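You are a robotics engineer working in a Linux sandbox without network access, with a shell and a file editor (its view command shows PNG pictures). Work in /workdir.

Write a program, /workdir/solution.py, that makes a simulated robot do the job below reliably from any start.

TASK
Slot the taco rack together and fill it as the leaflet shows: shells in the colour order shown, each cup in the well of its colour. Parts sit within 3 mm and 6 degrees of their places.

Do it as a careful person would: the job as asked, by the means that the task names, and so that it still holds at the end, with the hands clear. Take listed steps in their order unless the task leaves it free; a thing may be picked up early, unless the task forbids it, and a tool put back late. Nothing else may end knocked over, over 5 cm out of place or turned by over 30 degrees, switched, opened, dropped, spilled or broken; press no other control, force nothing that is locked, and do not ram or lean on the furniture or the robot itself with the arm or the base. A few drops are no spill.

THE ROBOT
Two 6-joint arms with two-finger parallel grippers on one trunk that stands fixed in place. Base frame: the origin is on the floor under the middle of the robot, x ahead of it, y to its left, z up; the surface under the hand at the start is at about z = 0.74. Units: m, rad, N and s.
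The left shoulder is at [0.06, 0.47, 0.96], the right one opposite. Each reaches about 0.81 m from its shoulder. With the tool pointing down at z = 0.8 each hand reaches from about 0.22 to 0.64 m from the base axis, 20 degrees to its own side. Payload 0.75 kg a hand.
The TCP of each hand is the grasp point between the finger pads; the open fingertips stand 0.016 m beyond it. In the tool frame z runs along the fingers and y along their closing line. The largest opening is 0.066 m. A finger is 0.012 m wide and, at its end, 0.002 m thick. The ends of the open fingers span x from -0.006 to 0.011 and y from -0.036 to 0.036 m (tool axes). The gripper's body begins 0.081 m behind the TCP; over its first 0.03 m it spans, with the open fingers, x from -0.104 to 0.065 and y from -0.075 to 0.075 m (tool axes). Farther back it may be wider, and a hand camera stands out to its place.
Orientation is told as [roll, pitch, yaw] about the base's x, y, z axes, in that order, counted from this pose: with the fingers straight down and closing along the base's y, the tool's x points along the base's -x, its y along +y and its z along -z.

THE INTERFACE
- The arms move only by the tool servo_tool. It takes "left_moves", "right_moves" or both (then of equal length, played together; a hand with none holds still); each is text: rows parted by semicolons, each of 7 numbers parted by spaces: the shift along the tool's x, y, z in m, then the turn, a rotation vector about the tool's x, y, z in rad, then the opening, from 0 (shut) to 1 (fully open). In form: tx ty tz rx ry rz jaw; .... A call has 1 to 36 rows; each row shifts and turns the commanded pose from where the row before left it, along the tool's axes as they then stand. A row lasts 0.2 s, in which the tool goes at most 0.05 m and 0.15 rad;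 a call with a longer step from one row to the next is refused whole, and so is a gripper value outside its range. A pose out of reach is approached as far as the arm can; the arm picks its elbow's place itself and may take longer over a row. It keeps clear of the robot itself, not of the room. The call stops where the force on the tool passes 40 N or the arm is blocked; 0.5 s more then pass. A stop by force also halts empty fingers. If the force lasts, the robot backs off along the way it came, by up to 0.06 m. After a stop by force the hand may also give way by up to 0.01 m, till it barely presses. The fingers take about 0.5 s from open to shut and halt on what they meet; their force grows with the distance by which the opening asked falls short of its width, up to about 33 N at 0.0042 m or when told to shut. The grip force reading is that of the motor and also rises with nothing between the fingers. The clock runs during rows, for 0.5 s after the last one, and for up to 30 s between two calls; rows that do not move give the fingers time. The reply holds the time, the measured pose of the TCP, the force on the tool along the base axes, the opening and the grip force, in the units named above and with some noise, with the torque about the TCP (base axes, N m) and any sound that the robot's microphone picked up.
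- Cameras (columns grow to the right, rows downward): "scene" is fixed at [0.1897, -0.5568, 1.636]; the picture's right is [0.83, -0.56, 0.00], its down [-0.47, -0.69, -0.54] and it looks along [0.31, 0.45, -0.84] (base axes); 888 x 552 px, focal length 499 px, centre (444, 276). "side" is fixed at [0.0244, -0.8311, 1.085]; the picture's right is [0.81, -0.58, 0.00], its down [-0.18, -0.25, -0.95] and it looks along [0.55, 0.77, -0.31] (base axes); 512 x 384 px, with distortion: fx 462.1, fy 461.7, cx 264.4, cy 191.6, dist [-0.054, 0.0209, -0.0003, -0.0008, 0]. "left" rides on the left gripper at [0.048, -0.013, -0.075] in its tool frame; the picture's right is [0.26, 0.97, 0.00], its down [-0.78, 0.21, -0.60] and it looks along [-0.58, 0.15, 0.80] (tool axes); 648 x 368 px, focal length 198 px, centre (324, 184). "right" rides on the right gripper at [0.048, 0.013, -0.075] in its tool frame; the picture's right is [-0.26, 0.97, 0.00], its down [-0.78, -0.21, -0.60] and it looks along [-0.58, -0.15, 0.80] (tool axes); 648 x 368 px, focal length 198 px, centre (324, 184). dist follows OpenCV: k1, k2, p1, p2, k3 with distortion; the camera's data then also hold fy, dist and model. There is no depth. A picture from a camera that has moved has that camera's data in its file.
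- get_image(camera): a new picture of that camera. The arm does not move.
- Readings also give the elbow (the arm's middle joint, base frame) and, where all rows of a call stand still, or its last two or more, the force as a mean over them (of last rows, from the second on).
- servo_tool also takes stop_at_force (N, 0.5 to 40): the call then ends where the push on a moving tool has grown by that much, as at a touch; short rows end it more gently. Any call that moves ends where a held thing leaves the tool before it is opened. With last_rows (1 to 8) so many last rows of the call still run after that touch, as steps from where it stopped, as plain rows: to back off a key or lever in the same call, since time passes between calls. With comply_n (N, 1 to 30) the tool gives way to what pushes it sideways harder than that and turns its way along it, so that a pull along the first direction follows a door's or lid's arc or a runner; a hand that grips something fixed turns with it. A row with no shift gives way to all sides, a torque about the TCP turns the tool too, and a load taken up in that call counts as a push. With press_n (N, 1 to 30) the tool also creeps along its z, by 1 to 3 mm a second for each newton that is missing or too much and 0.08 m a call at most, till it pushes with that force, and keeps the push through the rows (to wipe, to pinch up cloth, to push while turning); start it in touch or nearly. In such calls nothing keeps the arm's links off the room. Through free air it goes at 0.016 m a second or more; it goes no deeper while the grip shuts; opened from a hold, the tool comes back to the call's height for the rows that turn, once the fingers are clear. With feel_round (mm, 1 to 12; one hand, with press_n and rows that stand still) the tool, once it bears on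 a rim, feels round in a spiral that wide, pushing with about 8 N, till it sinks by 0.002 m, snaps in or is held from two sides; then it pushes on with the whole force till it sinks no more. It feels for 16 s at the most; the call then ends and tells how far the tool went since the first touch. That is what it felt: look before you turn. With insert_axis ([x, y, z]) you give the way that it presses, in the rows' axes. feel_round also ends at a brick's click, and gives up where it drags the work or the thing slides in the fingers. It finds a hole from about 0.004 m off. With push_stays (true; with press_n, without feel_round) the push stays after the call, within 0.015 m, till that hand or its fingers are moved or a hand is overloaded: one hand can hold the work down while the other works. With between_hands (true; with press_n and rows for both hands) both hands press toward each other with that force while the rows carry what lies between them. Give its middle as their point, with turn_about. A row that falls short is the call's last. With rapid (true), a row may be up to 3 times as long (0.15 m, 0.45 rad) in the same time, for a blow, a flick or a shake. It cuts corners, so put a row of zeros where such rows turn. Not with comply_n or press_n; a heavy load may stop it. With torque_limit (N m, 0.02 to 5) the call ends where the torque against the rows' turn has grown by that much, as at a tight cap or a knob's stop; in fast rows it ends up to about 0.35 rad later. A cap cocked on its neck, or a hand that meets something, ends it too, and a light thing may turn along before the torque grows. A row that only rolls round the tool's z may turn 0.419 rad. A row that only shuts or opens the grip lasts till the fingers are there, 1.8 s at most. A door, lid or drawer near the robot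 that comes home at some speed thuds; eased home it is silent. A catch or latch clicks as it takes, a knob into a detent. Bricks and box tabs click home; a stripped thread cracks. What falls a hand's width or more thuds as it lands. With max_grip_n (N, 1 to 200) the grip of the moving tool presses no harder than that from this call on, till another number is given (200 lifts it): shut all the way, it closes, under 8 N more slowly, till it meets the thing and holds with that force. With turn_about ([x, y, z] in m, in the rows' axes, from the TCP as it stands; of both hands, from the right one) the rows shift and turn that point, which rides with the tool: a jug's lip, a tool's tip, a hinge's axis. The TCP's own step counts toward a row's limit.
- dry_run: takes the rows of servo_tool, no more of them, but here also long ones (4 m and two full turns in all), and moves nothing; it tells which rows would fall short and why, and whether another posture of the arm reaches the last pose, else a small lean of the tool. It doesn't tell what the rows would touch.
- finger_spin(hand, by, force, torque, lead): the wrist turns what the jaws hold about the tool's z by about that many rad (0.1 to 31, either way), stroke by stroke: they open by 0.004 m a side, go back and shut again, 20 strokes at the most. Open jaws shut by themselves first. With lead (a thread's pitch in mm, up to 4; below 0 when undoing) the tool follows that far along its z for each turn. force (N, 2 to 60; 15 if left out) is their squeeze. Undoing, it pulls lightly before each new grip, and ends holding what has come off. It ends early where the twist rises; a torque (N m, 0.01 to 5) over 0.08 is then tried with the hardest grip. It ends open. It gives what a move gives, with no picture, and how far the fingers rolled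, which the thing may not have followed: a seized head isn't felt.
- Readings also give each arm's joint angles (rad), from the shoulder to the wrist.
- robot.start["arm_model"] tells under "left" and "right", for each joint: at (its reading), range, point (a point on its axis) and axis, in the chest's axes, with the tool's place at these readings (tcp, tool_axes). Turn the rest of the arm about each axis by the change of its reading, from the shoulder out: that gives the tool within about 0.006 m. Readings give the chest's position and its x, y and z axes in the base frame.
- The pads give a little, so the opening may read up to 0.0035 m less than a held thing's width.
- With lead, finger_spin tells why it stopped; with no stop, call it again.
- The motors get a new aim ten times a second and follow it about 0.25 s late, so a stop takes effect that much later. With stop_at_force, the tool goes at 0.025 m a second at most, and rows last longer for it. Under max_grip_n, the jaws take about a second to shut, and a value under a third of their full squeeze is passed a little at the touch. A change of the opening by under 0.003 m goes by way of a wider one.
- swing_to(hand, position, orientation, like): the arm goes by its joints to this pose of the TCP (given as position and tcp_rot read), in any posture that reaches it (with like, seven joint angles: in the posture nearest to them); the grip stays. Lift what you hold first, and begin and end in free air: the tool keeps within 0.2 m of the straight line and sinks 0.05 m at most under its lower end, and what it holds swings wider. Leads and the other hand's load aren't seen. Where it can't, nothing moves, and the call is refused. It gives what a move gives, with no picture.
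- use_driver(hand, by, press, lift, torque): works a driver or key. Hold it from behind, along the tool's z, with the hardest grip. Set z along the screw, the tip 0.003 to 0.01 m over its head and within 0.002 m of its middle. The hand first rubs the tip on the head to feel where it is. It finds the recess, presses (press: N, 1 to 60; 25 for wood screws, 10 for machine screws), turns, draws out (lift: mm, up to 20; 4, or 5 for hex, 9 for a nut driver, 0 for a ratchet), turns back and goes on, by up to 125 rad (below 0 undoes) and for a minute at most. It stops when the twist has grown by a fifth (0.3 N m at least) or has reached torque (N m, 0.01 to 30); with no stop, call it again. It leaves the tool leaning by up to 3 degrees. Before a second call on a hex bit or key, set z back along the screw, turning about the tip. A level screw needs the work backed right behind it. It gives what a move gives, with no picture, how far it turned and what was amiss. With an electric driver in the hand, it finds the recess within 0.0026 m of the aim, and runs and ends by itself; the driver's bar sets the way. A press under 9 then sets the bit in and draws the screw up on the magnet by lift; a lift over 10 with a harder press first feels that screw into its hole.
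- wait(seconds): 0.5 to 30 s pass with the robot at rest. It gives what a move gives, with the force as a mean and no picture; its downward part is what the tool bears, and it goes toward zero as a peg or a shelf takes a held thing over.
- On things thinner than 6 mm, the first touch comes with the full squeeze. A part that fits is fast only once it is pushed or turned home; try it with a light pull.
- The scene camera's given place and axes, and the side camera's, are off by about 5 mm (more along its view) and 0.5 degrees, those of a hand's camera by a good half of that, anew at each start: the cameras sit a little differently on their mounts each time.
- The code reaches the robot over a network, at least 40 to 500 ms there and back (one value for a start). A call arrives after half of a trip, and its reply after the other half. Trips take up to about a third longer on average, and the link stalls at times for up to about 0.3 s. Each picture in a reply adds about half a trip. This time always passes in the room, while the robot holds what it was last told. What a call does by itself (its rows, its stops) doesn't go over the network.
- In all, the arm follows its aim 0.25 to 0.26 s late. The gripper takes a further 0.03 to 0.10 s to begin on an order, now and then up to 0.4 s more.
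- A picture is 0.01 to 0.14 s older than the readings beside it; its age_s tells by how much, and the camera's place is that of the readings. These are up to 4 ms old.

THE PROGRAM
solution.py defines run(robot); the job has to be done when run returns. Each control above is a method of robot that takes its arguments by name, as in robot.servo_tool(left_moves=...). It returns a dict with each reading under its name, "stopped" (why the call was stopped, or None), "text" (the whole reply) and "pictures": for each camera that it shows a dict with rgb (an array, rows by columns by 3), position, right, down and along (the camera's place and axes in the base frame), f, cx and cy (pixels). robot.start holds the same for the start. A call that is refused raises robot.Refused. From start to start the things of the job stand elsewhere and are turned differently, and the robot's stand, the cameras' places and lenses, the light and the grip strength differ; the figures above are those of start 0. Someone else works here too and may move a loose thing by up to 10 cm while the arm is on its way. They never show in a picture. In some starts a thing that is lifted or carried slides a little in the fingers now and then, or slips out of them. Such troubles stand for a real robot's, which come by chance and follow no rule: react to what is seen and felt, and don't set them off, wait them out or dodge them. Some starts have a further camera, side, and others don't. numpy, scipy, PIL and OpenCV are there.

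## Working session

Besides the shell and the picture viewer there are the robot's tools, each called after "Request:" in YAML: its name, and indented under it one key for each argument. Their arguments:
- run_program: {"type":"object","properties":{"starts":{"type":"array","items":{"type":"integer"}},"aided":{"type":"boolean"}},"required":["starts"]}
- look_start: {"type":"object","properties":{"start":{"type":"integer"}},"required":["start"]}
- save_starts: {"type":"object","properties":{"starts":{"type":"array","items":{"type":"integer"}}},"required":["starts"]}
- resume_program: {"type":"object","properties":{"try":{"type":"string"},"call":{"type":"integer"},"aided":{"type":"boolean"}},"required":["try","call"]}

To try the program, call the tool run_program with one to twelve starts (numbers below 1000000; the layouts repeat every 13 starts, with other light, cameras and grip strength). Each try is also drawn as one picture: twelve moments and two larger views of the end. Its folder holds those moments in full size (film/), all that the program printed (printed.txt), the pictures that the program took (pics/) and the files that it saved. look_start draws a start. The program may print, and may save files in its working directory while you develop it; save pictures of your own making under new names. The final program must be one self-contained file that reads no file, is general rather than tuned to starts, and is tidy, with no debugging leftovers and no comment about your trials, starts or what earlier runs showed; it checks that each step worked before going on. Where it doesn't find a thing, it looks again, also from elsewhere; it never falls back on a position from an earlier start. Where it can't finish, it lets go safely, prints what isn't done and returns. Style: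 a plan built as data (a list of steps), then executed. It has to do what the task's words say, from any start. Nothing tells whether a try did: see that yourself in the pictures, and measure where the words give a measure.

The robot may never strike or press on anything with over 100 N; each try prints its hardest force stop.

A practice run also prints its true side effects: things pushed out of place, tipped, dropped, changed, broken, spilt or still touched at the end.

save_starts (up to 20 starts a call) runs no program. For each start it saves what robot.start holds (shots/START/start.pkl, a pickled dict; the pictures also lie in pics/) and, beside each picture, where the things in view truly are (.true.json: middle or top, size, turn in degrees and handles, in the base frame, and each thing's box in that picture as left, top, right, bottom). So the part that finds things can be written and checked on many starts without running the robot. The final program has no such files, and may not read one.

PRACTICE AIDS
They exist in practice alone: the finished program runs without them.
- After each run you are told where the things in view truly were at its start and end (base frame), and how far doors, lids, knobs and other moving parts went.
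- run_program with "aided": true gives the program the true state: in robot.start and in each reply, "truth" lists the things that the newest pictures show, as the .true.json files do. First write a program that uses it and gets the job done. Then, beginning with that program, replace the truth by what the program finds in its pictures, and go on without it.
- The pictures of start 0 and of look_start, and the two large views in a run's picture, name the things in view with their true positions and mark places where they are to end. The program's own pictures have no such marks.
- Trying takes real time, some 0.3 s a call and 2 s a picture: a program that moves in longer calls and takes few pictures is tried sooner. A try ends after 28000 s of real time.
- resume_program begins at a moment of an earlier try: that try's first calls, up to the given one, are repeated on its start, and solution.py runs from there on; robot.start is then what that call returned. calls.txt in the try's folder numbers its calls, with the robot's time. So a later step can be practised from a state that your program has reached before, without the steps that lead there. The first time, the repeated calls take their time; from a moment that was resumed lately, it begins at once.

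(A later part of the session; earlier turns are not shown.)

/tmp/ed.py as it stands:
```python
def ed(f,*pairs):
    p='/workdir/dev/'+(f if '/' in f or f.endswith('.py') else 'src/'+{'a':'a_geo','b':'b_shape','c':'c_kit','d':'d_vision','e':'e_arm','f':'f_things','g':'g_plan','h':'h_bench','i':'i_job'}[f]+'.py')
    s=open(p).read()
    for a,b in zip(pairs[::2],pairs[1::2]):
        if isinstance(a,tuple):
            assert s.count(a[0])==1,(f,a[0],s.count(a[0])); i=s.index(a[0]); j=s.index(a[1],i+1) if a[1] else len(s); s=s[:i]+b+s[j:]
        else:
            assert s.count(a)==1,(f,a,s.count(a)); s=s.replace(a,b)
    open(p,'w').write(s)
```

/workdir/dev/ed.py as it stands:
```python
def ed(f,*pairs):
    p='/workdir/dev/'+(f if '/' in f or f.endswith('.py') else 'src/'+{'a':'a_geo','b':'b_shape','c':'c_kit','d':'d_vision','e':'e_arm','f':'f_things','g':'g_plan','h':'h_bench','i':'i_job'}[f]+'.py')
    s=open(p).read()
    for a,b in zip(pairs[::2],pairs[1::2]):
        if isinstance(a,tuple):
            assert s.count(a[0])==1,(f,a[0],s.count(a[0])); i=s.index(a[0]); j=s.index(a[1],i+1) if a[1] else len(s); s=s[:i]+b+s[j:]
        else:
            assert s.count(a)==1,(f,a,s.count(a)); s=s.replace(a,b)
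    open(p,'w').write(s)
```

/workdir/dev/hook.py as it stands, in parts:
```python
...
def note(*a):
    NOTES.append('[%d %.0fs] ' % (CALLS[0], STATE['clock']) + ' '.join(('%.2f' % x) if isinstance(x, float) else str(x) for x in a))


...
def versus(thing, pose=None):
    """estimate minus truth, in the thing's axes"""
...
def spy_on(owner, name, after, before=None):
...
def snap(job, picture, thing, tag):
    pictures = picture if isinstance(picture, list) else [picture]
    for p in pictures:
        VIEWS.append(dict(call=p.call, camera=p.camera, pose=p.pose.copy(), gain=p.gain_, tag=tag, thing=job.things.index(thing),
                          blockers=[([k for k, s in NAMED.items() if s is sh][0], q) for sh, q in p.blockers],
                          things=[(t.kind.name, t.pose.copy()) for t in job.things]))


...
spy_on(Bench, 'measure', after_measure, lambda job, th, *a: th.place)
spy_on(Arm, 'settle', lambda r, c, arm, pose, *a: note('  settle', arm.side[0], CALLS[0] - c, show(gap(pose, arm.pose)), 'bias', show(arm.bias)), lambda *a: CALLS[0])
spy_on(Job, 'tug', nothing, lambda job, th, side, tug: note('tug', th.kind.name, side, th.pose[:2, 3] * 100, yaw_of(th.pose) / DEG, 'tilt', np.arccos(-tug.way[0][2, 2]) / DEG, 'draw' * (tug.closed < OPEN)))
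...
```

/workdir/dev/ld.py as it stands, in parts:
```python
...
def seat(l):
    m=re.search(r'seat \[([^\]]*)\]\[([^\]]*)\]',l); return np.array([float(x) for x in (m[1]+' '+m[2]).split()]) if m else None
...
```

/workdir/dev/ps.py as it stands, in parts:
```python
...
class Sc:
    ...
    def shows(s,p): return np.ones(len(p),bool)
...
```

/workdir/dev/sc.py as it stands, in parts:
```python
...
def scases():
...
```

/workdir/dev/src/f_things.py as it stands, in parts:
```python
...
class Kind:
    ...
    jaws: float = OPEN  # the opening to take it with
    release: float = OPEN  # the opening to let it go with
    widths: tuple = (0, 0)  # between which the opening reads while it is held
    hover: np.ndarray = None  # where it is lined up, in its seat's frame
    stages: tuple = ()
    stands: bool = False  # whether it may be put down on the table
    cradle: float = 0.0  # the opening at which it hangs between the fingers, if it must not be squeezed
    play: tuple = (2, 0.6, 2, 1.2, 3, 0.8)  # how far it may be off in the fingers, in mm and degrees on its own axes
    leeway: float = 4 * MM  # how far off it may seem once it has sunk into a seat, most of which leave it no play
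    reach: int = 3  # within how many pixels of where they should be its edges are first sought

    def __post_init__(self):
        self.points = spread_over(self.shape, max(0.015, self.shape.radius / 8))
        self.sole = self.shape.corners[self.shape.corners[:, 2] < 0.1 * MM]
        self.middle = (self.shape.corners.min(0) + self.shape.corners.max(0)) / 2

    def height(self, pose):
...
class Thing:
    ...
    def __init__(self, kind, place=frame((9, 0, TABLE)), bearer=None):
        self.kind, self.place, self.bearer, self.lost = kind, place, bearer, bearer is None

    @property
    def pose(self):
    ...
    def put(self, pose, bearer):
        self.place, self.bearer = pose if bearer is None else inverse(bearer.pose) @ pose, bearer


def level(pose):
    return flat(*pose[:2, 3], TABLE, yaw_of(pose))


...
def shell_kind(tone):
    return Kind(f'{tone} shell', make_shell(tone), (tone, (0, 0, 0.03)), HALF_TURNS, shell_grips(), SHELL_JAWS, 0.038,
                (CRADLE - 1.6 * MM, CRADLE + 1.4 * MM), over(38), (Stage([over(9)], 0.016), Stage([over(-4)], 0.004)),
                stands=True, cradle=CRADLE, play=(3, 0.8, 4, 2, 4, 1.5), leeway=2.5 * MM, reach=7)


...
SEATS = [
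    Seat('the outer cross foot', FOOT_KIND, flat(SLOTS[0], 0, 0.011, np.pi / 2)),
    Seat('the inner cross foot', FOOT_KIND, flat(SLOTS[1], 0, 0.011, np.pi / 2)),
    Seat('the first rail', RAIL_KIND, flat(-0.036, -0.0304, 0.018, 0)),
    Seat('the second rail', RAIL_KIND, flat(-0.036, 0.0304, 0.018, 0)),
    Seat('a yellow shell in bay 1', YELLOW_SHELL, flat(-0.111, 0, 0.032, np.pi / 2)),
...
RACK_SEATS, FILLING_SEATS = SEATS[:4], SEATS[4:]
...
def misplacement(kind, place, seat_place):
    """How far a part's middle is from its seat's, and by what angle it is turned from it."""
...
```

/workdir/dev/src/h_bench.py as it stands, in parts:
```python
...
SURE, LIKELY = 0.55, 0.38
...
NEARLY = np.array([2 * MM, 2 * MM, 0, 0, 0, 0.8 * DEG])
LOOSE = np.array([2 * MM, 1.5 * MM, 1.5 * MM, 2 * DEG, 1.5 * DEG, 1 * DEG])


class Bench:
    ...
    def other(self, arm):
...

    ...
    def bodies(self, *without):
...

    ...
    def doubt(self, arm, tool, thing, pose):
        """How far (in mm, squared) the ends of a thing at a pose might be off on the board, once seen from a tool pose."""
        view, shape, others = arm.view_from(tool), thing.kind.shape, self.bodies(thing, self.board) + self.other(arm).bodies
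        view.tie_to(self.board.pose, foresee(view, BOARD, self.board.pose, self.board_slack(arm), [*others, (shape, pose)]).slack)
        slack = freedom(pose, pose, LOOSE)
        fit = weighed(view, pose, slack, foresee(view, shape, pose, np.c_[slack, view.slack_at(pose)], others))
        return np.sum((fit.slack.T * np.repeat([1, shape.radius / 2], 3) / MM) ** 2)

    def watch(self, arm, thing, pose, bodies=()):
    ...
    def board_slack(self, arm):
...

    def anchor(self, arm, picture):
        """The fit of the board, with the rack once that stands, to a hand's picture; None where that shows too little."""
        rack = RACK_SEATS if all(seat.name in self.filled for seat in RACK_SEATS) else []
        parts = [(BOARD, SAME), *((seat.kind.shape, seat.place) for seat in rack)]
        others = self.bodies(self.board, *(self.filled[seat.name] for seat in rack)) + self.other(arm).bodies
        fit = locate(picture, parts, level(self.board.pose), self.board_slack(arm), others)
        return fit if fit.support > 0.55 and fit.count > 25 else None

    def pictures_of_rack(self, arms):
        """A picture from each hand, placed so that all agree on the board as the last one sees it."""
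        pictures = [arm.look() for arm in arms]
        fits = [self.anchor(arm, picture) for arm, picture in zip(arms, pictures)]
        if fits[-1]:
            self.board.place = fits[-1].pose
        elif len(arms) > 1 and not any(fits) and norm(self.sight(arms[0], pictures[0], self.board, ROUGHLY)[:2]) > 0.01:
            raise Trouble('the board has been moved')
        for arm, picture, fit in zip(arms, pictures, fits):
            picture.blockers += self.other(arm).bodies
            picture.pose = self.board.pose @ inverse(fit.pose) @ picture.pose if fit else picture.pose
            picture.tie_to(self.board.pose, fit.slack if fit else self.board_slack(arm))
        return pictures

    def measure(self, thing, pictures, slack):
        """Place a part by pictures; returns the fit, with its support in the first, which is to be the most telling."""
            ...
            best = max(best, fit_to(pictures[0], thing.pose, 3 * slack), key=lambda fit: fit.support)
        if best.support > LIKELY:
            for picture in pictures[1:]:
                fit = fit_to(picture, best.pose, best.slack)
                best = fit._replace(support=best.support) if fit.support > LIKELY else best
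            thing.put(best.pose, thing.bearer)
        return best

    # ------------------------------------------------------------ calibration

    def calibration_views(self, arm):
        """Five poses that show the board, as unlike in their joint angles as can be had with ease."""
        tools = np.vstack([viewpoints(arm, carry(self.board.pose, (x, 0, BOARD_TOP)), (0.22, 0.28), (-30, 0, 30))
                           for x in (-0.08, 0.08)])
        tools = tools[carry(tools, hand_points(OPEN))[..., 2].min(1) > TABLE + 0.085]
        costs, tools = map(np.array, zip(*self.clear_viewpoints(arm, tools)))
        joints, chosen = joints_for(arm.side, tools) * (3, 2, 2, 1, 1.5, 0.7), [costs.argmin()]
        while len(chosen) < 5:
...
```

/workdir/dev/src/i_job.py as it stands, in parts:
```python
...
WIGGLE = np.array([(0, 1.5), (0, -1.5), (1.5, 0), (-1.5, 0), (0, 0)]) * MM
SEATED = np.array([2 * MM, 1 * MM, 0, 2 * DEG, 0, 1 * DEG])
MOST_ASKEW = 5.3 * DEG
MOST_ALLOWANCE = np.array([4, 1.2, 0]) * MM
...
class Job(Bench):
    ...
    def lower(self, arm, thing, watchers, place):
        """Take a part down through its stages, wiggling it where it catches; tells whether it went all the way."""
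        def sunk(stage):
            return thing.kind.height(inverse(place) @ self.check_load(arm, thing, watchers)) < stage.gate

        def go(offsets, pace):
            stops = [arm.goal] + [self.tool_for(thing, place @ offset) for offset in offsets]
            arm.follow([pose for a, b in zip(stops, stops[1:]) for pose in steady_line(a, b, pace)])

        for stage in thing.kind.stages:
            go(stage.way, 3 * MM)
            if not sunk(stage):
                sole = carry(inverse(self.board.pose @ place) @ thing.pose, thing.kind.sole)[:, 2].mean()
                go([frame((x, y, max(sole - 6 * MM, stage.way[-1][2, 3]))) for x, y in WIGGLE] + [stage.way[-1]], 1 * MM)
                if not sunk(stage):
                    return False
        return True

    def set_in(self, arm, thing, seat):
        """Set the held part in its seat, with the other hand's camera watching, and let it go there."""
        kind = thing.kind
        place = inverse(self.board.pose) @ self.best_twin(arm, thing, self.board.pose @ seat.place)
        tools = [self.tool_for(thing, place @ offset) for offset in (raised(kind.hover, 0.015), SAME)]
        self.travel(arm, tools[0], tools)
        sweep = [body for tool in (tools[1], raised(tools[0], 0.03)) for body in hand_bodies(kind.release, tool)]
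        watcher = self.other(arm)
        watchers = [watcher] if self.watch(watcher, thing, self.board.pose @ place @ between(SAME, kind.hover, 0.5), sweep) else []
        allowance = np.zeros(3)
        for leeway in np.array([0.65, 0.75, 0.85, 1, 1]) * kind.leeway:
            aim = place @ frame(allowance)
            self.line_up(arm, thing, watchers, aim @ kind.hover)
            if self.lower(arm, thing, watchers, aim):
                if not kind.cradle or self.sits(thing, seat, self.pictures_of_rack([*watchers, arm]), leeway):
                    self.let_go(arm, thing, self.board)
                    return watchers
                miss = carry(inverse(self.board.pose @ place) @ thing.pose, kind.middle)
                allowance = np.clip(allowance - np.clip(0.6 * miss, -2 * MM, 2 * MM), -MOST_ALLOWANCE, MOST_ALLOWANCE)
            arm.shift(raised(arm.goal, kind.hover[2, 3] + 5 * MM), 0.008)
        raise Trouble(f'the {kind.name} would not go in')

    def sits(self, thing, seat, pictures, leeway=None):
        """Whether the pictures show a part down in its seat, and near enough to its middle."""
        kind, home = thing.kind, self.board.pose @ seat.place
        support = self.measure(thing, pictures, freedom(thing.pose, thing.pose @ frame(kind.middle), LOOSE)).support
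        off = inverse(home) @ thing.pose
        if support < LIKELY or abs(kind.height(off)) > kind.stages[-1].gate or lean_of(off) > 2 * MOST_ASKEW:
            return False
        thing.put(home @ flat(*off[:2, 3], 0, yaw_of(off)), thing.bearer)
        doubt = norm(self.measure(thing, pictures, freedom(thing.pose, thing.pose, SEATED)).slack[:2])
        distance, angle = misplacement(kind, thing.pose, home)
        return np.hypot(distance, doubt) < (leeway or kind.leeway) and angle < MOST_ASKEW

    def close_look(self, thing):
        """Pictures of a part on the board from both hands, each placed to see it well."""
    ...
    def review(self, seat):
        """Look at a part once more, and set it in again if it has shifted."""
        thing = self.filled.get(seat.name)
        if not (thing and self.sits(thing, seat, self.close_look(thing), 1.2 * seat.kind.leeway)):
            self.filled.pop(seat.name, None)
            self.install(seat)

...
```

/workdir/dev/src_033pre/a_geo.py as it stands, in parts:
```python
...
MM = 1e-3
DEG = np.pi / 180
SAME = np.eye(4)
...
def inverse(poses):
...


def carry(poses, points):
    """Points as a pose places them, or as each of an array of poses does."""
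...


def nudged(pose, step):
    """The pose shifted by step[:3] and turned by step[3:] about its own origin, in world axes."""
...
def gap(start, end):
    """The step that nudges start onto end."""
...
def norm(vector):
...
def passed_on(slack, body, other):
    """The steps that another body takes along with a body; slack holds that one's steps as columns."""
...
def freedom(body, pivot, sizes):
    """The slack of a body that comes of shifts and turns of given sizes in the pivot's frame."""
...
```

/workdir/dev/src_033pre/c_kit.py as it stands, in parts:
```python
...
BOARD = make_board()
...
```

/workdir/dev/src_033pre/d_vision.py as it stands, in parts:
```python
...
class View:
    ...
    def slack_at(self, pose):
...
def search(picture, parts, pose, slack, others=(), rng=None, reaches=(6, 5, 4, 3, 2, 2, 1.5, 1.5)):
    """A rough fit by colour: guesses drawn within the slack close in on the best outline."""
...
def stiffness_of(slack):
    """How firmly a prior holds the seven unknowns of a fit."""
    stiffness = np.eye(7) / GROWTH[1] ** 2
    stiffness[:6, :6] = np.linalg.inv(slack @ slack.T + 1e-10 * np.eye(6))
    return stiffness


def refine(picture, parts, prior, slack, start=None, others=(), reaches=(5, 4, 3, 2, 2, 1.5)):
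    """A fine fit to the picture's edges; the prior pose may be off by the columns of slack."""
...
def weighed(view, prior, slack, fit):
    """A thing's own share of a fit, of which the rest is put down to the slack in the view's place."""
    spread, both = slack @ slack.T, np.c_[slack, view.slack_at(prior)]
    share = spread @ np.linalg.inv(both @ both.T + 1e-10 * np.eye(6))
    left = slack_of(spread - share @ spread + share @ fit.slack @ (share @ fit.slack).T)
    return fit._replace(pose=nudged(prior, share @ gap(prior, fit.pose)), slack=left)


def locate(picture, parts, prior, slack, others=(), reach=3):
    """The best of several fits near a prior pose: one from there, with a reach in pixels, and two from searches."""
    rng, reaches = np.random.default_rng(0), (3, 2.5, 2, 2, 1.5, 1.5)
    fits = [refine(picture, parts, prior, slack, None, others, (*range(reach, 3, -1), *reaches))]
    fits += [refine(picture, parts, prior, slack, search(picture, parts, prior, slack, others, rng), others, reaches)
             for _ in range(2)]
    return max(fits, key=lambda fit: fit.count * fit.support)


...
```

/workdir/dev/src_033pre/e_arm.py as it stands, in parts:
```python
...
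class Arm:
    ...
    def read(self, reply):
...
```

```bash
cd /workdir/dev; grep -ln "D2" *.py /tmp/*.py 2>/dev/null; for f in $(grep -ln "D2" *.py /tmp/*.py 2>/dev/null); do echo == $f; cat $f; done; echo; cat sc.py; cat s2.py; cat s3.py
```

```text
/tmp/v.py
== /tmp/v.py
MODES=('then',)
SZ=np.array([4*MM,2*MM,0,2*DEG,0,1.5*DEG]); RE=(7,6,5,4,3,2.5,2,2,1.5,1.5)
def fuse(job,th,P,rounds,loc=False,sz=SZ):
    home=th.pose; W=np.zeros((6,6)); s=np.zeros(6)
    for p in P:
        pose=home
        for _ in range(rounds):
            slack=freedom(pose,pose,sz); a=(p,[(th.kind.shape,SAME)],pose,np.c_[slack,p.slack_at(pose)])
            f=locate(*a,job.bodies(th),7) if loc else refine(*a,None,job.bodies(th),RE)
            f=weighed(p,pose,slack,f); pose=f.pose
        if f.support>.4 and f.count>15:
            w=np.linalg.inv(f.slack@f.slack.T+1e-10*np.eye(6)); W+=w; s+=w@gap(home,pose)
    return nudged(home,np.linalg.solve(W,s)) if W.any() else home
VAR=dict(D1=lambda *a:fuse(*a,1),D2=lambda *a:fuse(*a,2),E=lambda *a:fuse(*a,1,True),F=lambda *a:fuse(*a,2,False,SZ*(.6,.6,1,1,1,1)))

"""seated-shell measurement cases"""
exec(open('/workdir/dev/lg.py').read())
import re,os
BAD={'025_start131','025_start133','025_start136','025_start138','032_start144','032_start146','032_start151'}
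def tp_(t): return flat(*t['centre'][:2],t['foot_top_z'][0],t['yaw']*DEG)
def scases():
    p='/workdir/dev/scases.pkl'; C=pickle.load(open(p,'rb')) if os.path.exists(p) else {}; n0=len(C)
    for f in sorted(glob.glob('/workdir/runs/*/notes.txt')):
        run=f.split('/')[-2]
        if run in C or int(run[:3])<25 or 25<int(run[:3])<31 or run in BAD: continue
        lines=open(f).read().split('\n'); L=log(run); V=views(run); out=[]; step=''
        for i,l in enumerate(lines):
            if ' STEP ' in l: step=l
            m=re.match(r'\[(\d+) \d+s\] SITS (a \w+ shell in bay \d) (\w+)',l)
            if not m: continue
            c=int(m[1]); seat=next(s for s in SEATS if s.name==m[2])
            vs=[v for v in V if c-1<=v['call']<=c and v['tag']=='measure' and v['things'][v['thing']][0]==seat.kind.name and norm((v['things'][0][1]@seat.place)[:2,3]-v['things'][v['thing']][1][:2,3])<.02]
            if not vs: continue
            vs=list({v['call']:v for v in vs}.values()); T=[t for v in vs for t in L[v['call']][2].get('truth') or []]
            B=vs[-1]['things'][0][1]; S=vs[-1]['things'][vs[-1]['thing']][1]
            tb=[t for t in T if t['name']=='taco board']; ts=[t for t in T if t['name']=='taco shell' and norm(t['centre'][:2]-S[:2,3])<.025]
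            if not tb or not ts or ts[0]['tilt']>2: continue
            TB=tp_(tb[0]); TB=TB@HALF_TURNS[1] if abs(wrap(yaw_of(TB)-yaw_of(B)))>2 else TB
            ys=[wrap(t['yaw']*DEG-yaw_of(TB),np.pi) for t in {str(t['centre']):t for t in T}.values() if t['name'] in('notched rail','cross foot') and norm(t['centre'][:2]-B[:2,3])<.2]
            TB=TB@flat(0,0,0,np.clip(np.sum(ys)/(len(ys)+2),-.4*DEG,.4*DEG))
            true=(carry(inverse(TB),ts[0]['centre'])-seat.place[:3,3])[:2]*1e3; est=(carry(inverse(B)@S,seat.kind.middle)-seat.place[:3,3])[:2]*1e3
            prev=' '.join(lines[max(0,i-6):i]); when='review' if 'look the rack' in step else 'after' if 'let go' in prev else 'close' if 'watch' in prev else 'held'
            out.append(dict(run=run,call=c,seat=seat.name,when=when,ok=m[3]=='True',true=true,est=est,views=vs,data=[L[v['call']][2]['pictures'][v['camera']] for v in vs]))
        C[run]=out
    if len(C)>n0: pickle.dump(C,open(p,'wb'))
    return [c for cs in C.values() for c in cs]
def cp(c): return [Picture(dec(d),v['pose'],v['gain'],[(NAMED[k],p) for k,p in v['blockers']]) for d,v in zip(c['data'],c['views'])]
def rms(a): return np.sqrt((np.array(a)**2).mean(0))
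exec(open('/workdir/dev/sc.py').read())
import types
class FA:
    def __init__(s,pic,bod): s.pic=pic; s.pose=pic.pose@inverse(drawn_mount('left')); s.bodies=[]
    def look(s): return s.pic
    wobble=Arm.wobble
def remeasure(c,rng=None):
    v=c['views'][-1]; job=Job.__new__(Job); job.things=[Thing(KINDS[n],p) for n,p in v['things']]; job.board=job.things[0]
    for t in job.things[1:]: t.put(t.pose,job.board)
    job.filled={s.name:min((t for t in job.things if t.kind is s.kind),key=lambda t:norm(t.place[:3,3]-s.place[:3,3])) for s in RACK_SEATS} if os.environ.get('RACK')=='1' else {}
    th=job.things[v['thing']]; P=cp(c); arms=[FA(p,None) for p in P]; job.other=lambda a: types.SimpleNamespace(bodies=[])
    seat=next(s for s in SEATS if s.name==c['seat'])
    if rng is not None: th.place=th.place@frame((rng.normal(0,1.2e-3),rng.normal(0,.7e-3),0))
    pics=job.pictures_of_rack(arms); last=[]
    m=job.measure; job.measure=lambda *a: (last.append(m(*a)),last[-1])[1]
    ok=job.sits(th,seat,pics); B=job.board.pose
    return (carry(inverse(B)@th.pose,seat.kind.middle)-seat.place[:3,3])[:2]*1e3, np.linalg.norm(B[:3,:3].T@last[-1].slack[:3],axis=1)[:2]*1e3, len(last)
if __name__=='__main__':
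    C=scases()[int(sys.argv[1])::2]; rng=np.random.default_rng(0); out=[]
    for c in C:
        try: out.append((c['run'],c['call'],c['when'],c['true'],c['est'],*remeasure(c,rng)))
        except Exception as e: print(c['run'],c['call'],repr(e))
    pickle.dump(out,open('/tmp/s2_%s.pkl'%sys.argv[1],'wb'))
import pickle,numpy as np
np.set_printoptions(linewidth=200,suppress=True,precision=2)
O=pickle.load(open('/tmp/s2_0.pkl','rb'))+pickle.load(open('/tmp/s2_1.pkl','rb')); rms=lambda a:np.sqrt((np.array(a)**2).mean(0))
for w in ('held','after','close','review'):
    o=[x for x in O if x[2]==w]
    if o: print(w,len(o),'old',rms([x[4]-x[3] for x in o]),'new',rms([x[5]-x[3] for x in o]),'sigma',rms([x[6] for x in o]),'gate fails',sum(x[7]==1 for x in o))
S=np.array([x[6][1] for x in O]); Er=np.array([(x[5]-x[3])[1] for x in O])
for lo,hi in ((0,.3),(.3,.45),(.45,.6),(.6,.8),(.8,1.1),(1.1,9)):
    k=(S>=lo)&(S<hi)
    if k.any(): print(lo,hi,k.sum(),rms(Er[k]).round(2),abs(Er[k]).max().round(1))
for x in O:
    if abs(x[5]-x[3]).max()>2.1: print(*x)
```

```bash
cd /workdir/dev; cat src/a_geo.py | sed -n 1,136p; sed -n 1,70p src/g_plan.py
```

```text
import itertools
from collections import namedtuple
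from dataclasses import dataclass

import cv2
import numpy as np
from scipy.optimize import least_squares
from scipy.spatial.transform import Rotation

# ---------------------------------------------------------------- geometry

X, Y, Z = np.eye(3)
MM = 1e-3
DEG = np.pi / 180
SAME = np.eye(4)


def turn(vector):
    """The rotation matrix of a rotation vector."""
    return cv2.Rodrigues(np.asarray(vector, float))[0]


def about(axis, angles):
    """The rotation matrices about a unit axis, for an angle or an array of them."""
    angles, (x, y, z) = np.asarray(angles)[..., None, None], axis
    skew = np.array([(0, -z, y), (z, 0, -x), (-y, x, 0)])
    return np.eye(3) + np.sin(angles) * skew + (1 - np.cos(angles)) * (skew @ skew)


def turn_of(rotation):
    """The rotation vector of a rotation matrix."""
    axis = (rotation - rotation.T)[[2, 0, 1], [1, 2, 0]] / 2
    sine, cosine = np.linalg.norm(axis), (np.trace(rotation) - 1) / 2
    if cosine < -0.9:
        return cv2.Rodrigues(rotation)[0].ravel()
    return axis * np.arctan2(sine, cosine) / max(sine, 1e-12)


def frame(position=(0, 0, 0), rotation=SAME[:3, :3]):
    """A pose, or an array of poses."""
    poses = np.zeros(np.broadcast_shapes(np.shape(position)[:-1], rotation.shape[:-2]) + (4, 4))
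    poses[..., :3, :3], poses[..., :3, 3], poses[..., 3, 3] = rotation, position, 1
    return poses


def flat(x, y, z, yaw):
    return frame(np.stack(np.broadcast_arrays(x, y, z), -1), about(Z, yaw))


def inverse(poses):
    back = np.swapaxes(poses[..., :3, :3], -1, -2)
    return frame(-(back @ poses[..., :3, 3:])[..., 0], back)


def carry(poses, points):
    """Points as a pose places them, or as each of an array of poses does."""
    shifts = poses[:3, 3] if poses.ndim == 2 else poses[..., None, :3, 3]
    return np.asarray(points) @ np.swapaxes(poses[..., :3, :3], -1, -2) + shifts


def nudged(pose, step):
    """The pose shifted by step[:3] and turned by step[3:] about its own origin, in world axes."""
    return frame(pose[:3, 3] + step[:3], turn(step[3:]) @ pose[:3, :3])


def raised(pose, height):
    return frame(Z * height) @ pose


def gap(start, end):
    """The step that nudges start onto end."""
    return np.r_[end[:3, 3] - start[:3, 3], turn_of(end[:3, :3] @ start[:3, :3].T)]


def between(start, end, share):
    return nudged(start, gap(start, end) * share)


def yaw_of(pose):
    return np.arctan2(pose[..., 1, 0], pose[..., 0, 0])


def lean_of(pose):
    return np.arccos(np.clip(pose[2, 2], -1, 1))


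def wrap(angle, period=2 * np.pi):
    return (angle + period / 2) % period - period / 2


def unit(vectors):
    return vectors / np.maximum(np.linalg.norm(vectors, axis=-1, keepdims=True), 1e-12)


def norm(vector):
    return float(np.linalg.norm(vector))


def passed_on(slack, body, other):
    """The steps that another body takes along with a body; slack holds that one's steps as columns."""
    return np.vstack([slack[:3] + np.cross(slack[3:].T, other[:3, 3] - body[:3, 3]).T, slack[3:]])


def freedom(body, pivot, sizes):
    """The slack of a body that comes of shifts and turns of given sizes in the pivot's frame."""
    return passed_on(np.kron(np.eye(2), pivot[:3, :3]) * np.asarray(sizes), pivot, body)


def slack_of(spread):
    """The slack that has a given covariance."""
    sizes, axes = np.linalg.eigh(spread)
    return axes * np.sqrt(np.maximum(sizes, 0))


def cheapest(options):
    """Of tuples that begin with a cost, the cheapest."""
    return min(options, key=lambda option: option[0])


def batches(items, size):
    return [items[first:first + size] for first in range(0, len(items), size)]


def grid(x_range, y_range, pitch):
    return np.dstack(np.meshgrid(np.arange(*x_range, pitch), np.arange(*y_range, pitch))).reshape(-1, 2)


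def excess(value, limit, scale):
    """A cost that grows with the square of how far the value passes the limit."""
    return (np.maximum(value - limit, 0) / scale) ** 2


def crowding(room, least, ample):
    """A cost that sets in below ample room, rises steeply toward the least, and is endless beyond that."""
    share = np.clip((room - least) / (ample - least), 0, 1)
    return np.where(room < least, np.inf, 3 * (1 - share) ** 2 / (share + 0.2))


# ---------------------------------------------------------------- planning

PALM_FLOOR = (Shape(prism(oblong(2, 3), TABLE, TABLE + 0.02)), SAME)
PARKING_COST = 5.0
REGRIP_COST = 3.0
HAUL_COST = 9.0
HAUL_STEPS = 14

Choice = namedtuple('Choice', 'cost side grip tool')
Haul = namedtuple('Haul', 'cost way side pinch steps in_the_way')


def nearness(tools, jaws, bodies):
    """The cost of how near the hand comes to the bodies at tool poses."""
    return (crowding(clearance(carry(tools, finger_points(jaws)), bodies), 0, 6 * MM)
            + crowding(clearance(carry(tools, PALM_POINTS), [*bodies, PALM_FLOOR]), 6 * MM, 22 * MM))


def awkwardness(side, tools, jaws=OPEN, bodies=()):
    """The cost of working at tool poses: the arm's strain there and just above, and the hand's nearness to the bodies."""
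    every = tools.reshape(-1, 4, 4)
    costs = np.zeros(len(every))
    for batch in batches(np.arange(len(every)), 3000):
        costs[batch] = strain(side, every[batch])
        able = batch[np.isfinite(costs[batch])]
        costs[able] += strain(side, raised(every[able], 0.05)) / 3
        if bodies:
            costs[able] += nearness(every[able], jaws, bodies)
    return costs.reshape(tools.shape[:-2])


def taking(side, kind, poses, bodies=()):
    """The cost of taking a thing at poses, for each twin and grip."""
    tools = poses[..., None, None, :, :] @ (kind.twins[:, None] @ kind.grips.tool)
    return awkwardness(side, tools, kind.jaws, bodies) + kind.grips.cost


def leaving(side, kind, poses, bodies=(), neighbours=()):
    """The least cost of leaving a thing at poses, for each grip; neighbours are bodies in the thing's own frame.

    It weighs more than taking, as the hand needs room to make up for how the thing sits in it.
    """
    grips = kind.twins[:, None] @ kind.grips.held
    costs = awkwardness(side, poses[..., None, None, :, :] @ grips, kind.release, bodies)
    if neighbours:
        costs += nearness(STANDING @ grips, kind.release, [(shape, STANDING @ place) for shape, place in neighbours])
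    return 1.5 * costs.min(-2)


def best_carry(kind, start, end, bodies):
    """The arm and the grip that best take a thing from one pose to another."""
    choices = []
    for side in SHOULDERS:
        costs = taking(side, kind, start, bodies) + leaving(side, kind, end, bodies)
        twin, grip = np.unravel_index(costs.argmin(), costs.shape)
        choices.append(Choice(costs.min(), side, grip, kind.twins[twin] @ kind.grips.tool[grip]))
    return min(choices, key=lambda choice: choice.cost)


def handiness(thing, pose, bodies=()):
    """The least cost of taking a thing at a pose."""
    return min(taking(side, thing.kind, pose, bodies).min() for side in SHOULDERS)


def best_stopover(kind, start, end, poses, bodies):
    """(cost, pose) of the best of the poses to put a thing down at on its way; it may change hands there.

    With no end given, it is only to be out of the way and easy to take again.
```

```bash
cd /workdir/dev; sed -n 70,244p src/g_plan.py; grep -n "def viewpoints" -A22 src/e_arm.py
```

```text
    With no end given, it is only to be out of the way and easy to take again.
    """
    fetching = {side: taking(side, kind, start, bodies).min(0) for side in SHOULDERS}
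    setting = {side: leaving(side, kind, end, bodies) if end is not None else 0 for side in SHOULDERS}

    def costs(poses, bodies):
        return (np.min([(fetching[side] + leaving(side, kind, poses, bodies)).min(-1) for side in SHOULDERS], 0)
                + np.min([(taking(side, kind, poses, bodies).min(-2) + setting[side]).min(-1) for side in SHOULDERS], 0)
                + 5 * np.linalg.norm(poses[:, :3, 3] - start[:3, 3], axis=1))

    hopes, best = costs(poses, ()), (np.inf, None)
    for batch in np.array_split(np.argsort(hopes), len(poses) // 12 + 1)[:20]:
        if not len(batch) or hopes[batch[0]] >= best[0]:
            break
        best = cheapest([best, *zip(costs(poses[batch], bodies), poses[batch])])
    return best


def remoteness(kind, pose):
    """How far the nearer arm must stretch to take a thing with the fingers tilted most."""
    tools = pose @ kind.twins @ kind.grips.tool[-1]
    return min(np.linalg.norm(wrist_of(side, tools), axis=-1).min() for side in SHOULDERS)


def best_tug(thing, bodies):
    """(cost, side, tug) of the tug that best brings a shell toward where it can be taken."""
    kind, pose, options = thing.kind, thing.pose, []
    for side, tug in itertools.product(SHOULDERS, SHELL_TUGS):
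        after = pose @ tug.after
        cost = tug.cost + awkwardness(side, pose @ tug.way, tug.jaws, bodies).max() / 2
        if np.isfinite(cost):
            gain = remoteness(kind, pose) - remoteness(kind, after)
            cost += min(handiness(thing, after, bodies), 50 - gain / 0.002 if gain > 0.003 else np.inf)
            cost += crowding(clearance(carry(after, kind.points), bodies[len(FURNITURE):]), 3 * MM, 0.025)
        options.append((cost, side, tug))
    return cheapest(options)


def building_effort(stations, seats, things, bodies=()):
    """The cost of filling the seats with the board at each station; the worse of two like parts counts."""
    total = np.zeros(len(stations))
    for seat in seats:
        able, kind, costs = np.isfinite(total), seat.kind, []
        rack = [(other.kind.shape, inverse(seat.place) @ other.place) for other in SEATS[:SEATS.index(seat)]]
        setting = {side: leaving(side, kind, stations[able] @ seat.place, bodies, rack) for side in SHOULDERS}
        for thing in (thing for thing in things if thing.kind is kind):
            nearer = min(SHOULDERS, key=lambda side: norm(thing.pose[:3, 3] - SHOULDERS[side]))
            fetching = {side: taking(side, kind, thing.pose).min(0) for side in SHOULDERS}
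            if kind.stands:
                by_stopover = min(handiness(thing, thing.pose), 20) + PARKING_COST + 2 + kind.grips.cost
                fetching = {side: np.minimum(fetching[side], by_stopover + PARKING_COST * (side != nearer)) for side in SHOULDERS}
            costs.append(np.min([(fetching[side] + setting[side]).min(-1) for side in SHOULDERS], 0))
        total[able] += np.max(costs, 0)
    return total


def room_round_board(poses, points):
    """How far the points stay from the board's outline, for each pose of the board."""
    views, points = inverse(poses).reshape(-1, 4, 4), np.c_[points, np.ones(len(points))].T
    rooms = np.zeros(len(views))
    for batch in batches(np.arange(len(views)), 300):
        rooms[batch] = np.maximum(*(abs(views[batch, axis] @ points) - BOARD_SIZE[axis] / 2 for axis in (0, 1))).min(1)
    return rooms.reshape(poses.shape[:-2])


def board_ways(start, stations):
    """Curved ways of the board to stations, and their costs: short ones on which it trails its wells are best."""
    handle, rng = X * WELLS['red'][0], np.random.default_rng(0)
    first, last = carry(start, handle), carry(stations, [handle])
    bend = (first + last) / 2 + rng.normal(0, 0.06, last.shape) * (1, 1, 0)
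    t = np.linspace(0, 1, HAUL_STEPS + 1)[:, None]
    points = (1 - t) ** 2 * first + 2 * t * (1 - t) * bend + t ** 2 * last
    yaws = yaw_of(start) + wrap(yaw_of(stations) - yaw_of(start))[:, None] * t.T ** rng.uniform(1, 2, (len(stations), 1))
    ways = frame(points, about(Z, yaws)) @ frame(-handle)
    skids = (inverse(ways[:, :-1]) @ ways[:, 1:])[..., 1, 3] - 0.06 * np.diff(yaws)
    return ways, 12 * np.linalg.norm(np.diff(points, axis=1), axis=2).sum(1) + 20 * abs(skids).sum(1) + np.ptp(yaws, axis=1)


def pinching(boards, riders, bodies=()):
    """The cost of pinching the board at poses, for each arm and pinch; riders are bodies in the board's frame."""
    pinches, jaws, own = map(np.array, zip(*BOARD_PINCHES))
    own = own + nearness(STANDING @ pinches, jaws.max(), [(shape, STANDING @ place) for shape, place in riders])
    return np.array([awkwardness(side, boards @ pinches[:, None], jaws.max(), bodies) for side in SHOULDERS]) + own[:, None]


def first_pull(way, bodies, riders, loose):
    """(cost, side, pinch, steps, things that hinder it) of the first of the few easy pulls that take the board along a way."""
    costs, tools = pinching(way, riders, bodies), way @ np.array([pinch[0] for pinch in BOARD_PINCHES])[:, None]
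    able, hindrance = np.isfinite(costs).any(0), np.zeros((len(loose), *tools.shape[:2]))
    for row, thing in zip(hindrance, loose):
        row[able] = np.minimum(nearness(tools[able], OPEN, [thing.body]), 2 * PARKING_COST)
    costs += hindrance.sum(0)
    rest = np.zeros(len(way))
    for start in range(len(way) - 2, -1, -1):
        pulls = np.maximum.accumulate(costs[..., start:], axis=2)[..., 1:] / 2 + REGRIP_COST + rest[start + 1:]
        rest[start], (side, pinch, last) = pulls.min(), np.unravel_index(pulls.argmin(), pulls.shape)
    hinder = hindrance[:, pinch, :last + 2].max(1) > PARKING_COST
    return rest[0], list(SHOULDERS)[side], BOARD_PINCHES[pinch], last + 1, list(itertools.compress(loose, hinder))


def best_stations(start, barriers, bodies, seats, later, parts, built):
    """The board's pose and the most promising others, with the cost of filling the seats there.

    To that comes what the later seats cost more than they need to, or else another haul with the built bodies aboard.
    """
    spots = np.vstack([grid((0.26, 0.49), (-0.23, 0.24), 0.025), start[:2, 3] + grid((-0.03, 0.04), (-0.03, 0.04), 0.03)])
    stations = flat(*spots.T[..., None], TABLE, yaw_of(start) + np.arange(-170, 171, 10) * DEG).reshape(-1, 4, 4)
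    for points in barriers:
        stations = stations[room_round_board(stations, points) > 0.02]
    stations = np.concatenate([start[None], stations])
    efforts, afterward = building_effort(stations, seats, parts), building_effort(stations, later, parts)
    able = np.isfinite(efforts)
    afterward -= min(afterward.min(), 1000)
    afterward[able] = np.minimum(afterward[able], HAUL_COST + np.minimum(pinching(stations[able], built).min((0, 1)), 100))
    ways = 10 * np.linalg.norm(stations[:, :3, 3] - start[:3, 3], axis=1) + 2 * abs(wrap(yaw_of(stations) - yaw_of(start)))
    chosen = [0] + [index for index in np.argsort(efforts + afterward + ways) if ways[index] > 0.2][:300]
    return stations[chosen], building_effort(stations[chosen], seats, parts, bodies) + afterward[chosen]


def plan_haul(board, seats, later, parts, things, worth):
    """The best way to slide the board to where the seats can be filled; None if that would not save a cost of worth."""
    loose = [thing for thing in parts if thing.bearer is None and thing.kind.stands]
    fixed = [thing for thing in things if thing not in loose and thing.root is not board and not isinstance(thing.bearer, Arm)]
    riders = [(thing.kind.shape, thing.place) for thing in things if thing.bearer is board]
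    bodies = FURNITURE + [thing.body for thing in fixed]
    barriers = [points[points[:, 2] < TABLE + 0.06] for points in (carry(thing.pose, thing.kind.points) for thing in fixed)]
    barriers.append(at_height(grid((TABLE_FRONT, TABLE_FRONT + MM), (-0.5, 0.5), 0.01), TABLE))
    start = level(board.pose)
    built = riders + [(seat.kind.shape, seat.place) for seat in seats]
    stations, efforts = best_stations(start, barriers, bodies, seats, later, parts, built)
    chosen = np.tile(np.arange(1, len(stations)), 10)
    ways, costs = board_ways(start, stations[chosen])
    costs += efforts[chosen]
    for points in barriers:
        rooms = room_round_board(ways, points)
        costs += crowding(rooms - np.minimum(rooms[:, :1] - 0.025, 0), 0.012, 0.025).max(1)
    swept = np.zeros((len(loose), len(ways)), bool)
    for row, thing in zip(swept, loose):
        rooms = room_round_board(ways, carry(thing.pose, thing.kind.points))
        row[:] = rooms.min(1) < np.minimum(rooms[:, 0] - 3 * MM, 0.02)
    costs += PARKING_COST * swept.sum(0)
    best, to_beat = None, efforts[0] - worth
    for index in np.argsort(costs)[:150]:
        if costs[index] + REGRIP_COST >= to_beat:
            break
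        cost, side, pinch, steps, hinder = first_pull(ways[index], bodies, riders, list(itertools.compress(loose, ~swept[:, index])))
        if costs[index] + cost < to_beat:
            to_beat = costs[index] + cost
            best = Haul(to_beat, ways[index], side, pinch, steps, hinder + list(itertools.compress(loose, swept[:, index])))
    return best


def viewpoints(arm, target, distances, twists, elevations=(22, 32, 45, 60), sights=(12,)):
    """Tool poses from which the hand's camera sees a point, at the sight's angle over the line of the fingers."""
    away = target - SHOULDERS[arm.side]
    return np.array([pointing(target, np.arctan2(away[1], away[0]) + swing * DEG, (90 - elevation - sight) * DEG)
                     @ frame(rotation=about(Z, twist * DEG)) @ frame(-arm.mount[:3, 3] - distance * about(Y, -sight * DEG) @ Z)
                     for swing, elevation, distance, twist, sight
                     in itertools.product(range(-60, 61, 20), elevations, distances, twists, sights)])


def hand_points(width):
    return np.vstack([finger_points(width), PALM_POINTS])


def clear_way(side, start, end, points, bodies, routes, margin=0.022):
    """The lowest way between two tool poses that keeps the points, which ride with the tool, clear; or None."""
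    for height, router in itertools.product(np.arange(min(start[2, 3], end[2, 3]), TABLE + 0.36, 0.02), routes):
        ends = [within_reach(side, raised(pose, height - pose[2, 3])) if height > pose[2, 3] else pose for pose in (start, end)]
        middle = router(side, *ends)
        way = line(start, ends[0], 0.03) + middle + line(ends[1], end, 0.025)
        if (np.isfinite(strain(side, np.array(way), spare=1)).all() and smooth(side, way)
                and clearance(carry(np.array([ends[0]] + middle), points), bodies).min() > margin):
            return way
    return None
```

```bash
cd /workdir/dev; cp -r src src_034pre; cat > /tmp/e1.py <<'EOF'
exec(open('/workdir/dev/ed.py').read())
ed('a', '''def slack_of(spread):''', '''def turned(slack, pose):
    """A slack that is told in the axes of a pose, in the axes that the pose is told in."""
    return np.kron(np.eye(2), pose[:3, :3]) @ slack


def firmness_of(slack):
    """The inverse of a slack's covariance."""
    return np.linalg.inv(slack @ slack.T + 1e-10 * np.eye(6))


def slack_of(spread):''',
"return passed_on(np.kron(np.eye(2), pivot[:3, :3]) * np.asarray(sizes), pivot, body)", "return passed_on(turned(np.diag(sizes), pivot), pivot, body)")
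ed('d', "stiffness[:6, :6] = np.linalg.inv(slack @ slack.T + 1e-10 * np.eye(6))", "stiffness[:6, :6] = firmness_of(slack)",
'''    spread, both = slack @ slack.T, np.c_[slack, view.slack_at(prior)]
    share = spread @ np.linalg.inv(both @ both.T + 1e-10 * np.eye(6))
''','''    spread = slack @ slack.T
    share = spread @ firmness_of(np.c_[slack, view.slack_at(prior)])
''',
'''def locate(picture, parts, prior, slack, others=(), reach=3):
    """The best of several fits near a prior pose: one from there, with a reach in pixels, and two from searches."""
    rng, reaches = np.random.default_rng(0), (3, 2.5, 2, 2, 1.5, 1.5)
    fits = [refine(picture, parts, prior, slack, None, others, (*range(reach, 3, -1), *reaches))]
    fits += [refine(picture, parts, prior, slack, search(picture, parts, prior, slack, others, rng), others, reaches)
             for _ in range(2)]
''','''def fused(estimates):
    """The pose and the slack that several estimates, each a pose and a slack, give together."""
    first = estimates[0][0]
    spread = np.linalg.inv(sum(firmness_of(slack) for _, slack in estimates))
    return nudged(first, spread @ sum(firmness_of(slack) @ gap(first, pose) for pose, slack in estimates)), slack_of(spread)


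def narrowing(reach):
    """The reaches, in pixels, of the rounds of a fit."""
    return (*range(reach, 2, -1), 2.5, 2, 2, 1.5, 1.5)


def locate(picture, parts, prior, slack, others=(), reach=3):
    """The best of several fits near a prior pose: one from there, with a reach in pixels, and two from searches."""
    rng = np.random.default_rng(0)
    fits = [refine(picture, parts, prior, slack, None, others, narrowing(reach))]
    fits += [refine(picture, parts, prior, slack, search(picture, parts, prior, slack, others, rng), others, narrowing(3))
             for _ in range(2)]
''')
ed('f', "leeway: float = 4 * MM  #", "leeway: float = 5 * MM  #", "leeway=2.5 * MM", "leeway=2.9 * MM",
'''        self.kind, self.place, self.bearer, self.lost = kind, place, bearer, bearer is None
''','''        self.kind, self.place, self.bearer, self.lost = kind, place, bearer, bearer is None
        self.gauged = None  # while it is down in a seat: its place on the board and the slack in that, as measured so far
''')
ed('h', '''LOOSE = np.array([2 * MM, 1.5 * MM, 1.5 * MM, 2 * DEG, 1.5 * DEG, 1 * DEG])
''','''LOOSE = np.array([2 * MM, 1.5 * MM, 1.5 * MM, 2 * DEG, 1.5 * DEG, 1 * DEG])
SEATED = np.array([4 * MM, 2 * MM, 0, 2 * DEG, 0, 1.5 * DEG])
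''',
'''        return np.sum((fit.slack.T * np.repeat([1, shape.radius / 2], 3) / MM) ** 2)
''','''        lengthwise = 3 * np.sum((pose[:3, 0] @ fit.slack[:3] / MM) ** 2) if thing.kind.cradle else 0
        return np.sum((fit.slack.T * np.repeat([1, shape.radius / 2], 3) / MM) ** 2) + lengthwise
''',
('''        """The fit of the board, with the rack once''', '''    def pictures_of_rack'''),
'''        """The fit of the board to a hand's picture, found with the rack once that stands; None where too little shows."""
        rack = RACK_SEATS if all(seat.name in self.filled for seat in RACK_SEATS) else []
        parts = [(BOARD, SAME), *((seat.kind.shape, seat.place) for seat in rack)]
        board, slack, arm_bodies = level(self.board.pose), self.board_slack(arm), self.other(arm).bodies
        fit = locate(picture, parts, board, slack, self.bodies(self.board, *(self.filled[seat.name] for seat in rack)) + arm_bodies)
        alone = refine(picture, parts[:1], board, slack, fit.pose, self.bodies(self.board) + arm_bodies, (2, 2, 1.5, 1.5))
        return next((fit for fit in (alone, fit) if fit.support > 0.55 and fit.count > 25), None)

''',
'''    # ------------------------------------------------------------ calibration
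''','''    def gauge(self, thing, pictures):
        """Place a part that is down in its seat, by each picture on its own and by what was measured of it before.

        Returns how far off that may be.
        """
        board, estimates = self.board.pose, []
        for picture in pictures:
            pose = thing.pose
            for _ in range(2):
                slack = freedom(pose, pose, SEATED)
                fit = refine(picture, [(thing.kind.shape, SAME)], pose, np.c_[slack, picture.slack_at(pose)], None,
                             self.bodies(thing), narrowing(thing.kind.reach))
                pose, _, _, slack = weighed(picture, pose, slack, fit)
            if fit.support > LIKELY and fit.count > 15:
                estimates.append((inverse(board) @ pose, turned(slack, inverse(board))))
        if thing.gauged:
            place, slack = thing.gauged
            estimates.append((place, np.c_[slack, freedom(place, place, SEATED / 4)]))
        if not estimates:
            return np.inf
        thing.gauged = place, slack = fused(estimates)
        thing.put(board @ place, thing.bearer)
        return norm(slack[:2])

    # ------------------------------------------------------------ calibration
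''')
ed('i', "SEATED = np.array([2 * MM, 1 * MM, 0, 2 * DEG, 0, 1 * DEG])\n", "",
'''        for stage in thing.kind.stages:
            go(stage.way''','''        thing.gauged = None
        for stage in thing.kind.stages:
            go(stage.way''',
"np.array([0.65, 0.75, 0.85, 1, 1]) * kind.leeway", "np.array([0.8, 0.87, 0.94, 1, 1]) * kind.leeway",
'''        doubt = norm(self.measure(thing, pictures, freedom(thing.pose, thing.pose, SEATED)).slack[:2])
''','''        doubt = self.gauge(thing, pictures)
''',
"return np.hypot(distance, doubt) < (leeway or kind.leeway)", "return distance + doubt < (leeway or kind.leeway)",
"self.close_look(thing), 1.2 * seat.kind.leeway)", "self.close_look(thing), 1.1 * seat.kind.leeway)")
ed('hook.py', "spy_on(Arm, 'settle',", '''def after_gauge(r, _, job, th, pics):
    snap(job, pics, th, 'gauge')
    near = min((s for s in SEATS if s.kind is th.kind), key=lambda s: norm((job.board.pose @ s.place)[:3, 3] - th.pose[:3, 3]))
    off = inverse(job.board.pose @ near.place) @ th.pose
    note('  gauge', th.kind.name, len(pics), 'doubt', float(r * 1e3), 'middle', (carry(off, th.kind.middle) - th.kind.middle) * 1e3, 'angle', float(misplacement(th.kind, th.pose, job.board.pose @ near.place)[1] / DEG), versus(th), 'B', versus(job.board))
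spy_on(Bench, 'gauge', after_gauge)
spy_on(Arm, 'settle',''')
EOF
python /tmp/e1.py && cat ck.py | head -30; head -20 lg.py
```

```text
exec(open('/workdir/dev/tp.py').read().split("if __name__")[0])
class R0:
    blank = dict(rgb=np.zeros((4, 4, 3), np.uint8), f=1, cx=1, cy=1, position=Z, right=X, down=Y, along=Z)
    start={'pictures': {c: None for c in ('scene', 'left', 'right')}}
for c in R0.start['pictures']: R0.start['pictures'][c]=R0.blank
for s in SHOULDERS: R0.start.update({s + '_position': X, s + '_tcp_rot': X, s + '_width': 0})
def job_at(run,call=None):
    C=pickle.load(open(f'/workdir/runs/{run}/checks.pkl','rb')); call=max(c for c in C if call is None or c<=call); d=pickle.loads(C[call]); job=Job(R0)
    ref = lambda b: None if b is None else job.arms[b] if isinstance(b, str) else job.things[b]
    for s, a in job.arms.items():
        vars(a).update(d['arms'][s]); a.lens = View(SAME, *d['lens'][s])
    for t, (p, b, l) in zip(job.things, d['things']): t.place, t.bearer, t.lost = p, ref(b), l
    job.scene_pose, job.filled = d['scene_pose'], {k: ref(t) for k, t in d['filled'].items()}
    print('ck',call,d['step']); return job
exec(open('/workdir/dev/lib.py').read())
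def log(run): return pickle.load(open(f'/workdir/runs/{run}/log.pkl','rb'))
def dec(d): return {**d,'rgb':cv2.imdecode(d['rgb'],1)} if np.ndim(d['rgb'])<3 else d
NAMED = {'f1': FINGERS[1], 'f-1': FINGERS[-1], 'palm': PALM, 'wrist': WRIST, 'link': LINK, 'trunk': TRUNK[0]}
KINDS={k.name:k for k in globals().copy().values() if isinstance(k,Kind)}
def views(run): return pickle.load(open(f'/workdir/runs/{run}/views.pkl','rb'))
def vp(L,v): return Picture(dec(L[v['call']][2]['pictures'][v['camera']]),v['pose'],v['gain'],[(NAMED[k],p) for k,p in v['blockers']])
def vdraw(L,v,k=1.0,crop=None):
    p=vp(L,v); B=[(KINDS[n].shape,q) for n,q in v['things']]
    im=overlay(p,[([(B[v['thing']][0],I4)],B[v['thing']][1],(0,255,0)),([(BOARD,I4)],B[0][1],(255,0,255))],k,crop,B)
    cv2.putText(im,'%d %s %s'%(v['call'],v['camera'],v['tag']),(3,14),0,.5,(0,255,255),1); return im
def raw(L,c):
    (cam,d),=L[c][2]['pictures'].items(); im=dec(d)['rgb'][...,::-1].copy(); cv2.putText(im,'%d %s'%(c,cam),(3,14),0,.5,(0,255,255),1); return im
def zoom(L,v,size=(430,300),margin=1.25):
    p=vp(L,v); n,q=v['things'][v['thing']]; px=p.project(carry(q,KINDS[n].shape.corners)); px=np.clip(px,0,p.size); c=(px.min(0)+px.max(0))/2
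    k=min(np.array(size)/(np.ptp(px,axis=0)*margin+20)); h=np.array(size)/k/2; c=np.clip(c,np.minimum(h,p.size/2),np.maximum(p.size-h,p.size/2)); lo=np.maximum(c-h,0); im=vdraw(L,v,k,(*lo,*(c+h)))
    out=np.zeros((size[1],size[0],3),np.uint8); im=im[:size[1],:size[0]]; out[:im.shape[0],:im.shape[1]]=im; return out
def sheet(run,calls,cols=3,**k):
    L=log(run); V=views(run); mont([zoom(L,[v for v in V if v['call']==c][-1],**k) for c in calls],'/workdir/dev/v/a.png',cols)
```

```bash
cd /workdir/dev; export OMP_NUM_THREADS=1 OPENBLAS_NUM_THREADS=1; cat > /tmp/e2.py <<'EOF'
exec(open('/workdir/dev/ed.py').read())
ed('i', "np.array([0.8, 0.87, 0.94, 1, 1]) * kind.leeway", "np.array([0.6, 0.68, 0.76, 0.85, 0.85]) * kind.leeway",
"return distance + doubt < (leeway or kind.leeway)", "return distance < (leeway or kind.leeway - doubt)",
"self.close_look(thing), 1.1 * seat.kind.leeway)", "self.close_look(thing), 0.87 * seat.kind.leeway)",
'"""Whether the pictures show a part down in its seat, and near enough to its middle."""',
'"""Whether the pictures show a part down in its seat: within a leeway of its middle, or else safely near."""')
ed('s2.py', '''    m=job.measure; job.measure=lambda *a: (last.append(m(*a)),last[-1])[1]
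''','''    m=job.gauge; job.gauge=lambda *a: (last.append(m(*a)),last[-1])[1]
''', "np.linalg.norm(B[:3,:3].T@last[-1].slack[:3],axis=1)[:2]*1e3, len(last)", "np.linalg.norm(th.gauged[1][:3],axis=1)[:2]*1e3 if th.gauged else np.ones(2)*3, len(last)+1",
"C=scases()[int(sys.argv[1])::2]", "C=scases()[int(sys.argv[1])::int(os.environ.get('STEP',2))]")
EOF
python /tmp/e2.py; (time RACK=1 STEP=6 python s2.py 0) 2>&1 | tail -5 & (RACK=1 STEP=6 python s2.py 3; cp /tmp/s2_3.pkl /tmp/s2_1.pkl) | tail -5; wait; python s3.py
```

```text
real	2m55.787s
user	2m45.712s
sys	0m0.836s
held 40 old [1.05 1.44] new [0.83 1.06] sigma [0.64 0.68] gate fails 1
after 24 old [0.94 0.91] new [0.9  1.33] sigma [0.45 0.48] gate fails 0
close 3 old [0.66 1.86] new [0.62 0.45] sigma [0.44 0.67] gate fails 0
review 19 old [1.07 1.03] new [0.98 1.02] sigma [0.51 0.51] gate fails 0
0.3 0.45 28 1.06 2.6
0.45 0.6 48 0.93 2.7
0.6 0.8 8 1.92 4.5
0.8 1.1 1 0.48 0.5
1.1 9 1 2.38 2.4
031_start154 397 held [-1.11  3.24] [-1.82 -0.22] [-1.84  0.87] [3. 3.] 1
025_start130 709 review [ 0.34 -1.54] [-1.66 -3.68] [ 0.53 -4.18] [0.44 0.41] 2
025_start139 316 after [0.37 1.16] [-0.24  0.68] [ 2.08 -3.38] [0.89 0.72] 2
025_start140 398 held [-0.16  0.7 ] [-0.15  1.2 ] [1.05 2.96] [0.35 0.49] 2
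032_start149 428 held [-1.05 -2.77] [0.51 1.36] [-0.92 -0.1 ] [0.32 0.55] 2
032_start156 411 held [-1.49 -1.8 ] [2.83 1.19] [2.42 0.96] [0.94 0.73] 2
```

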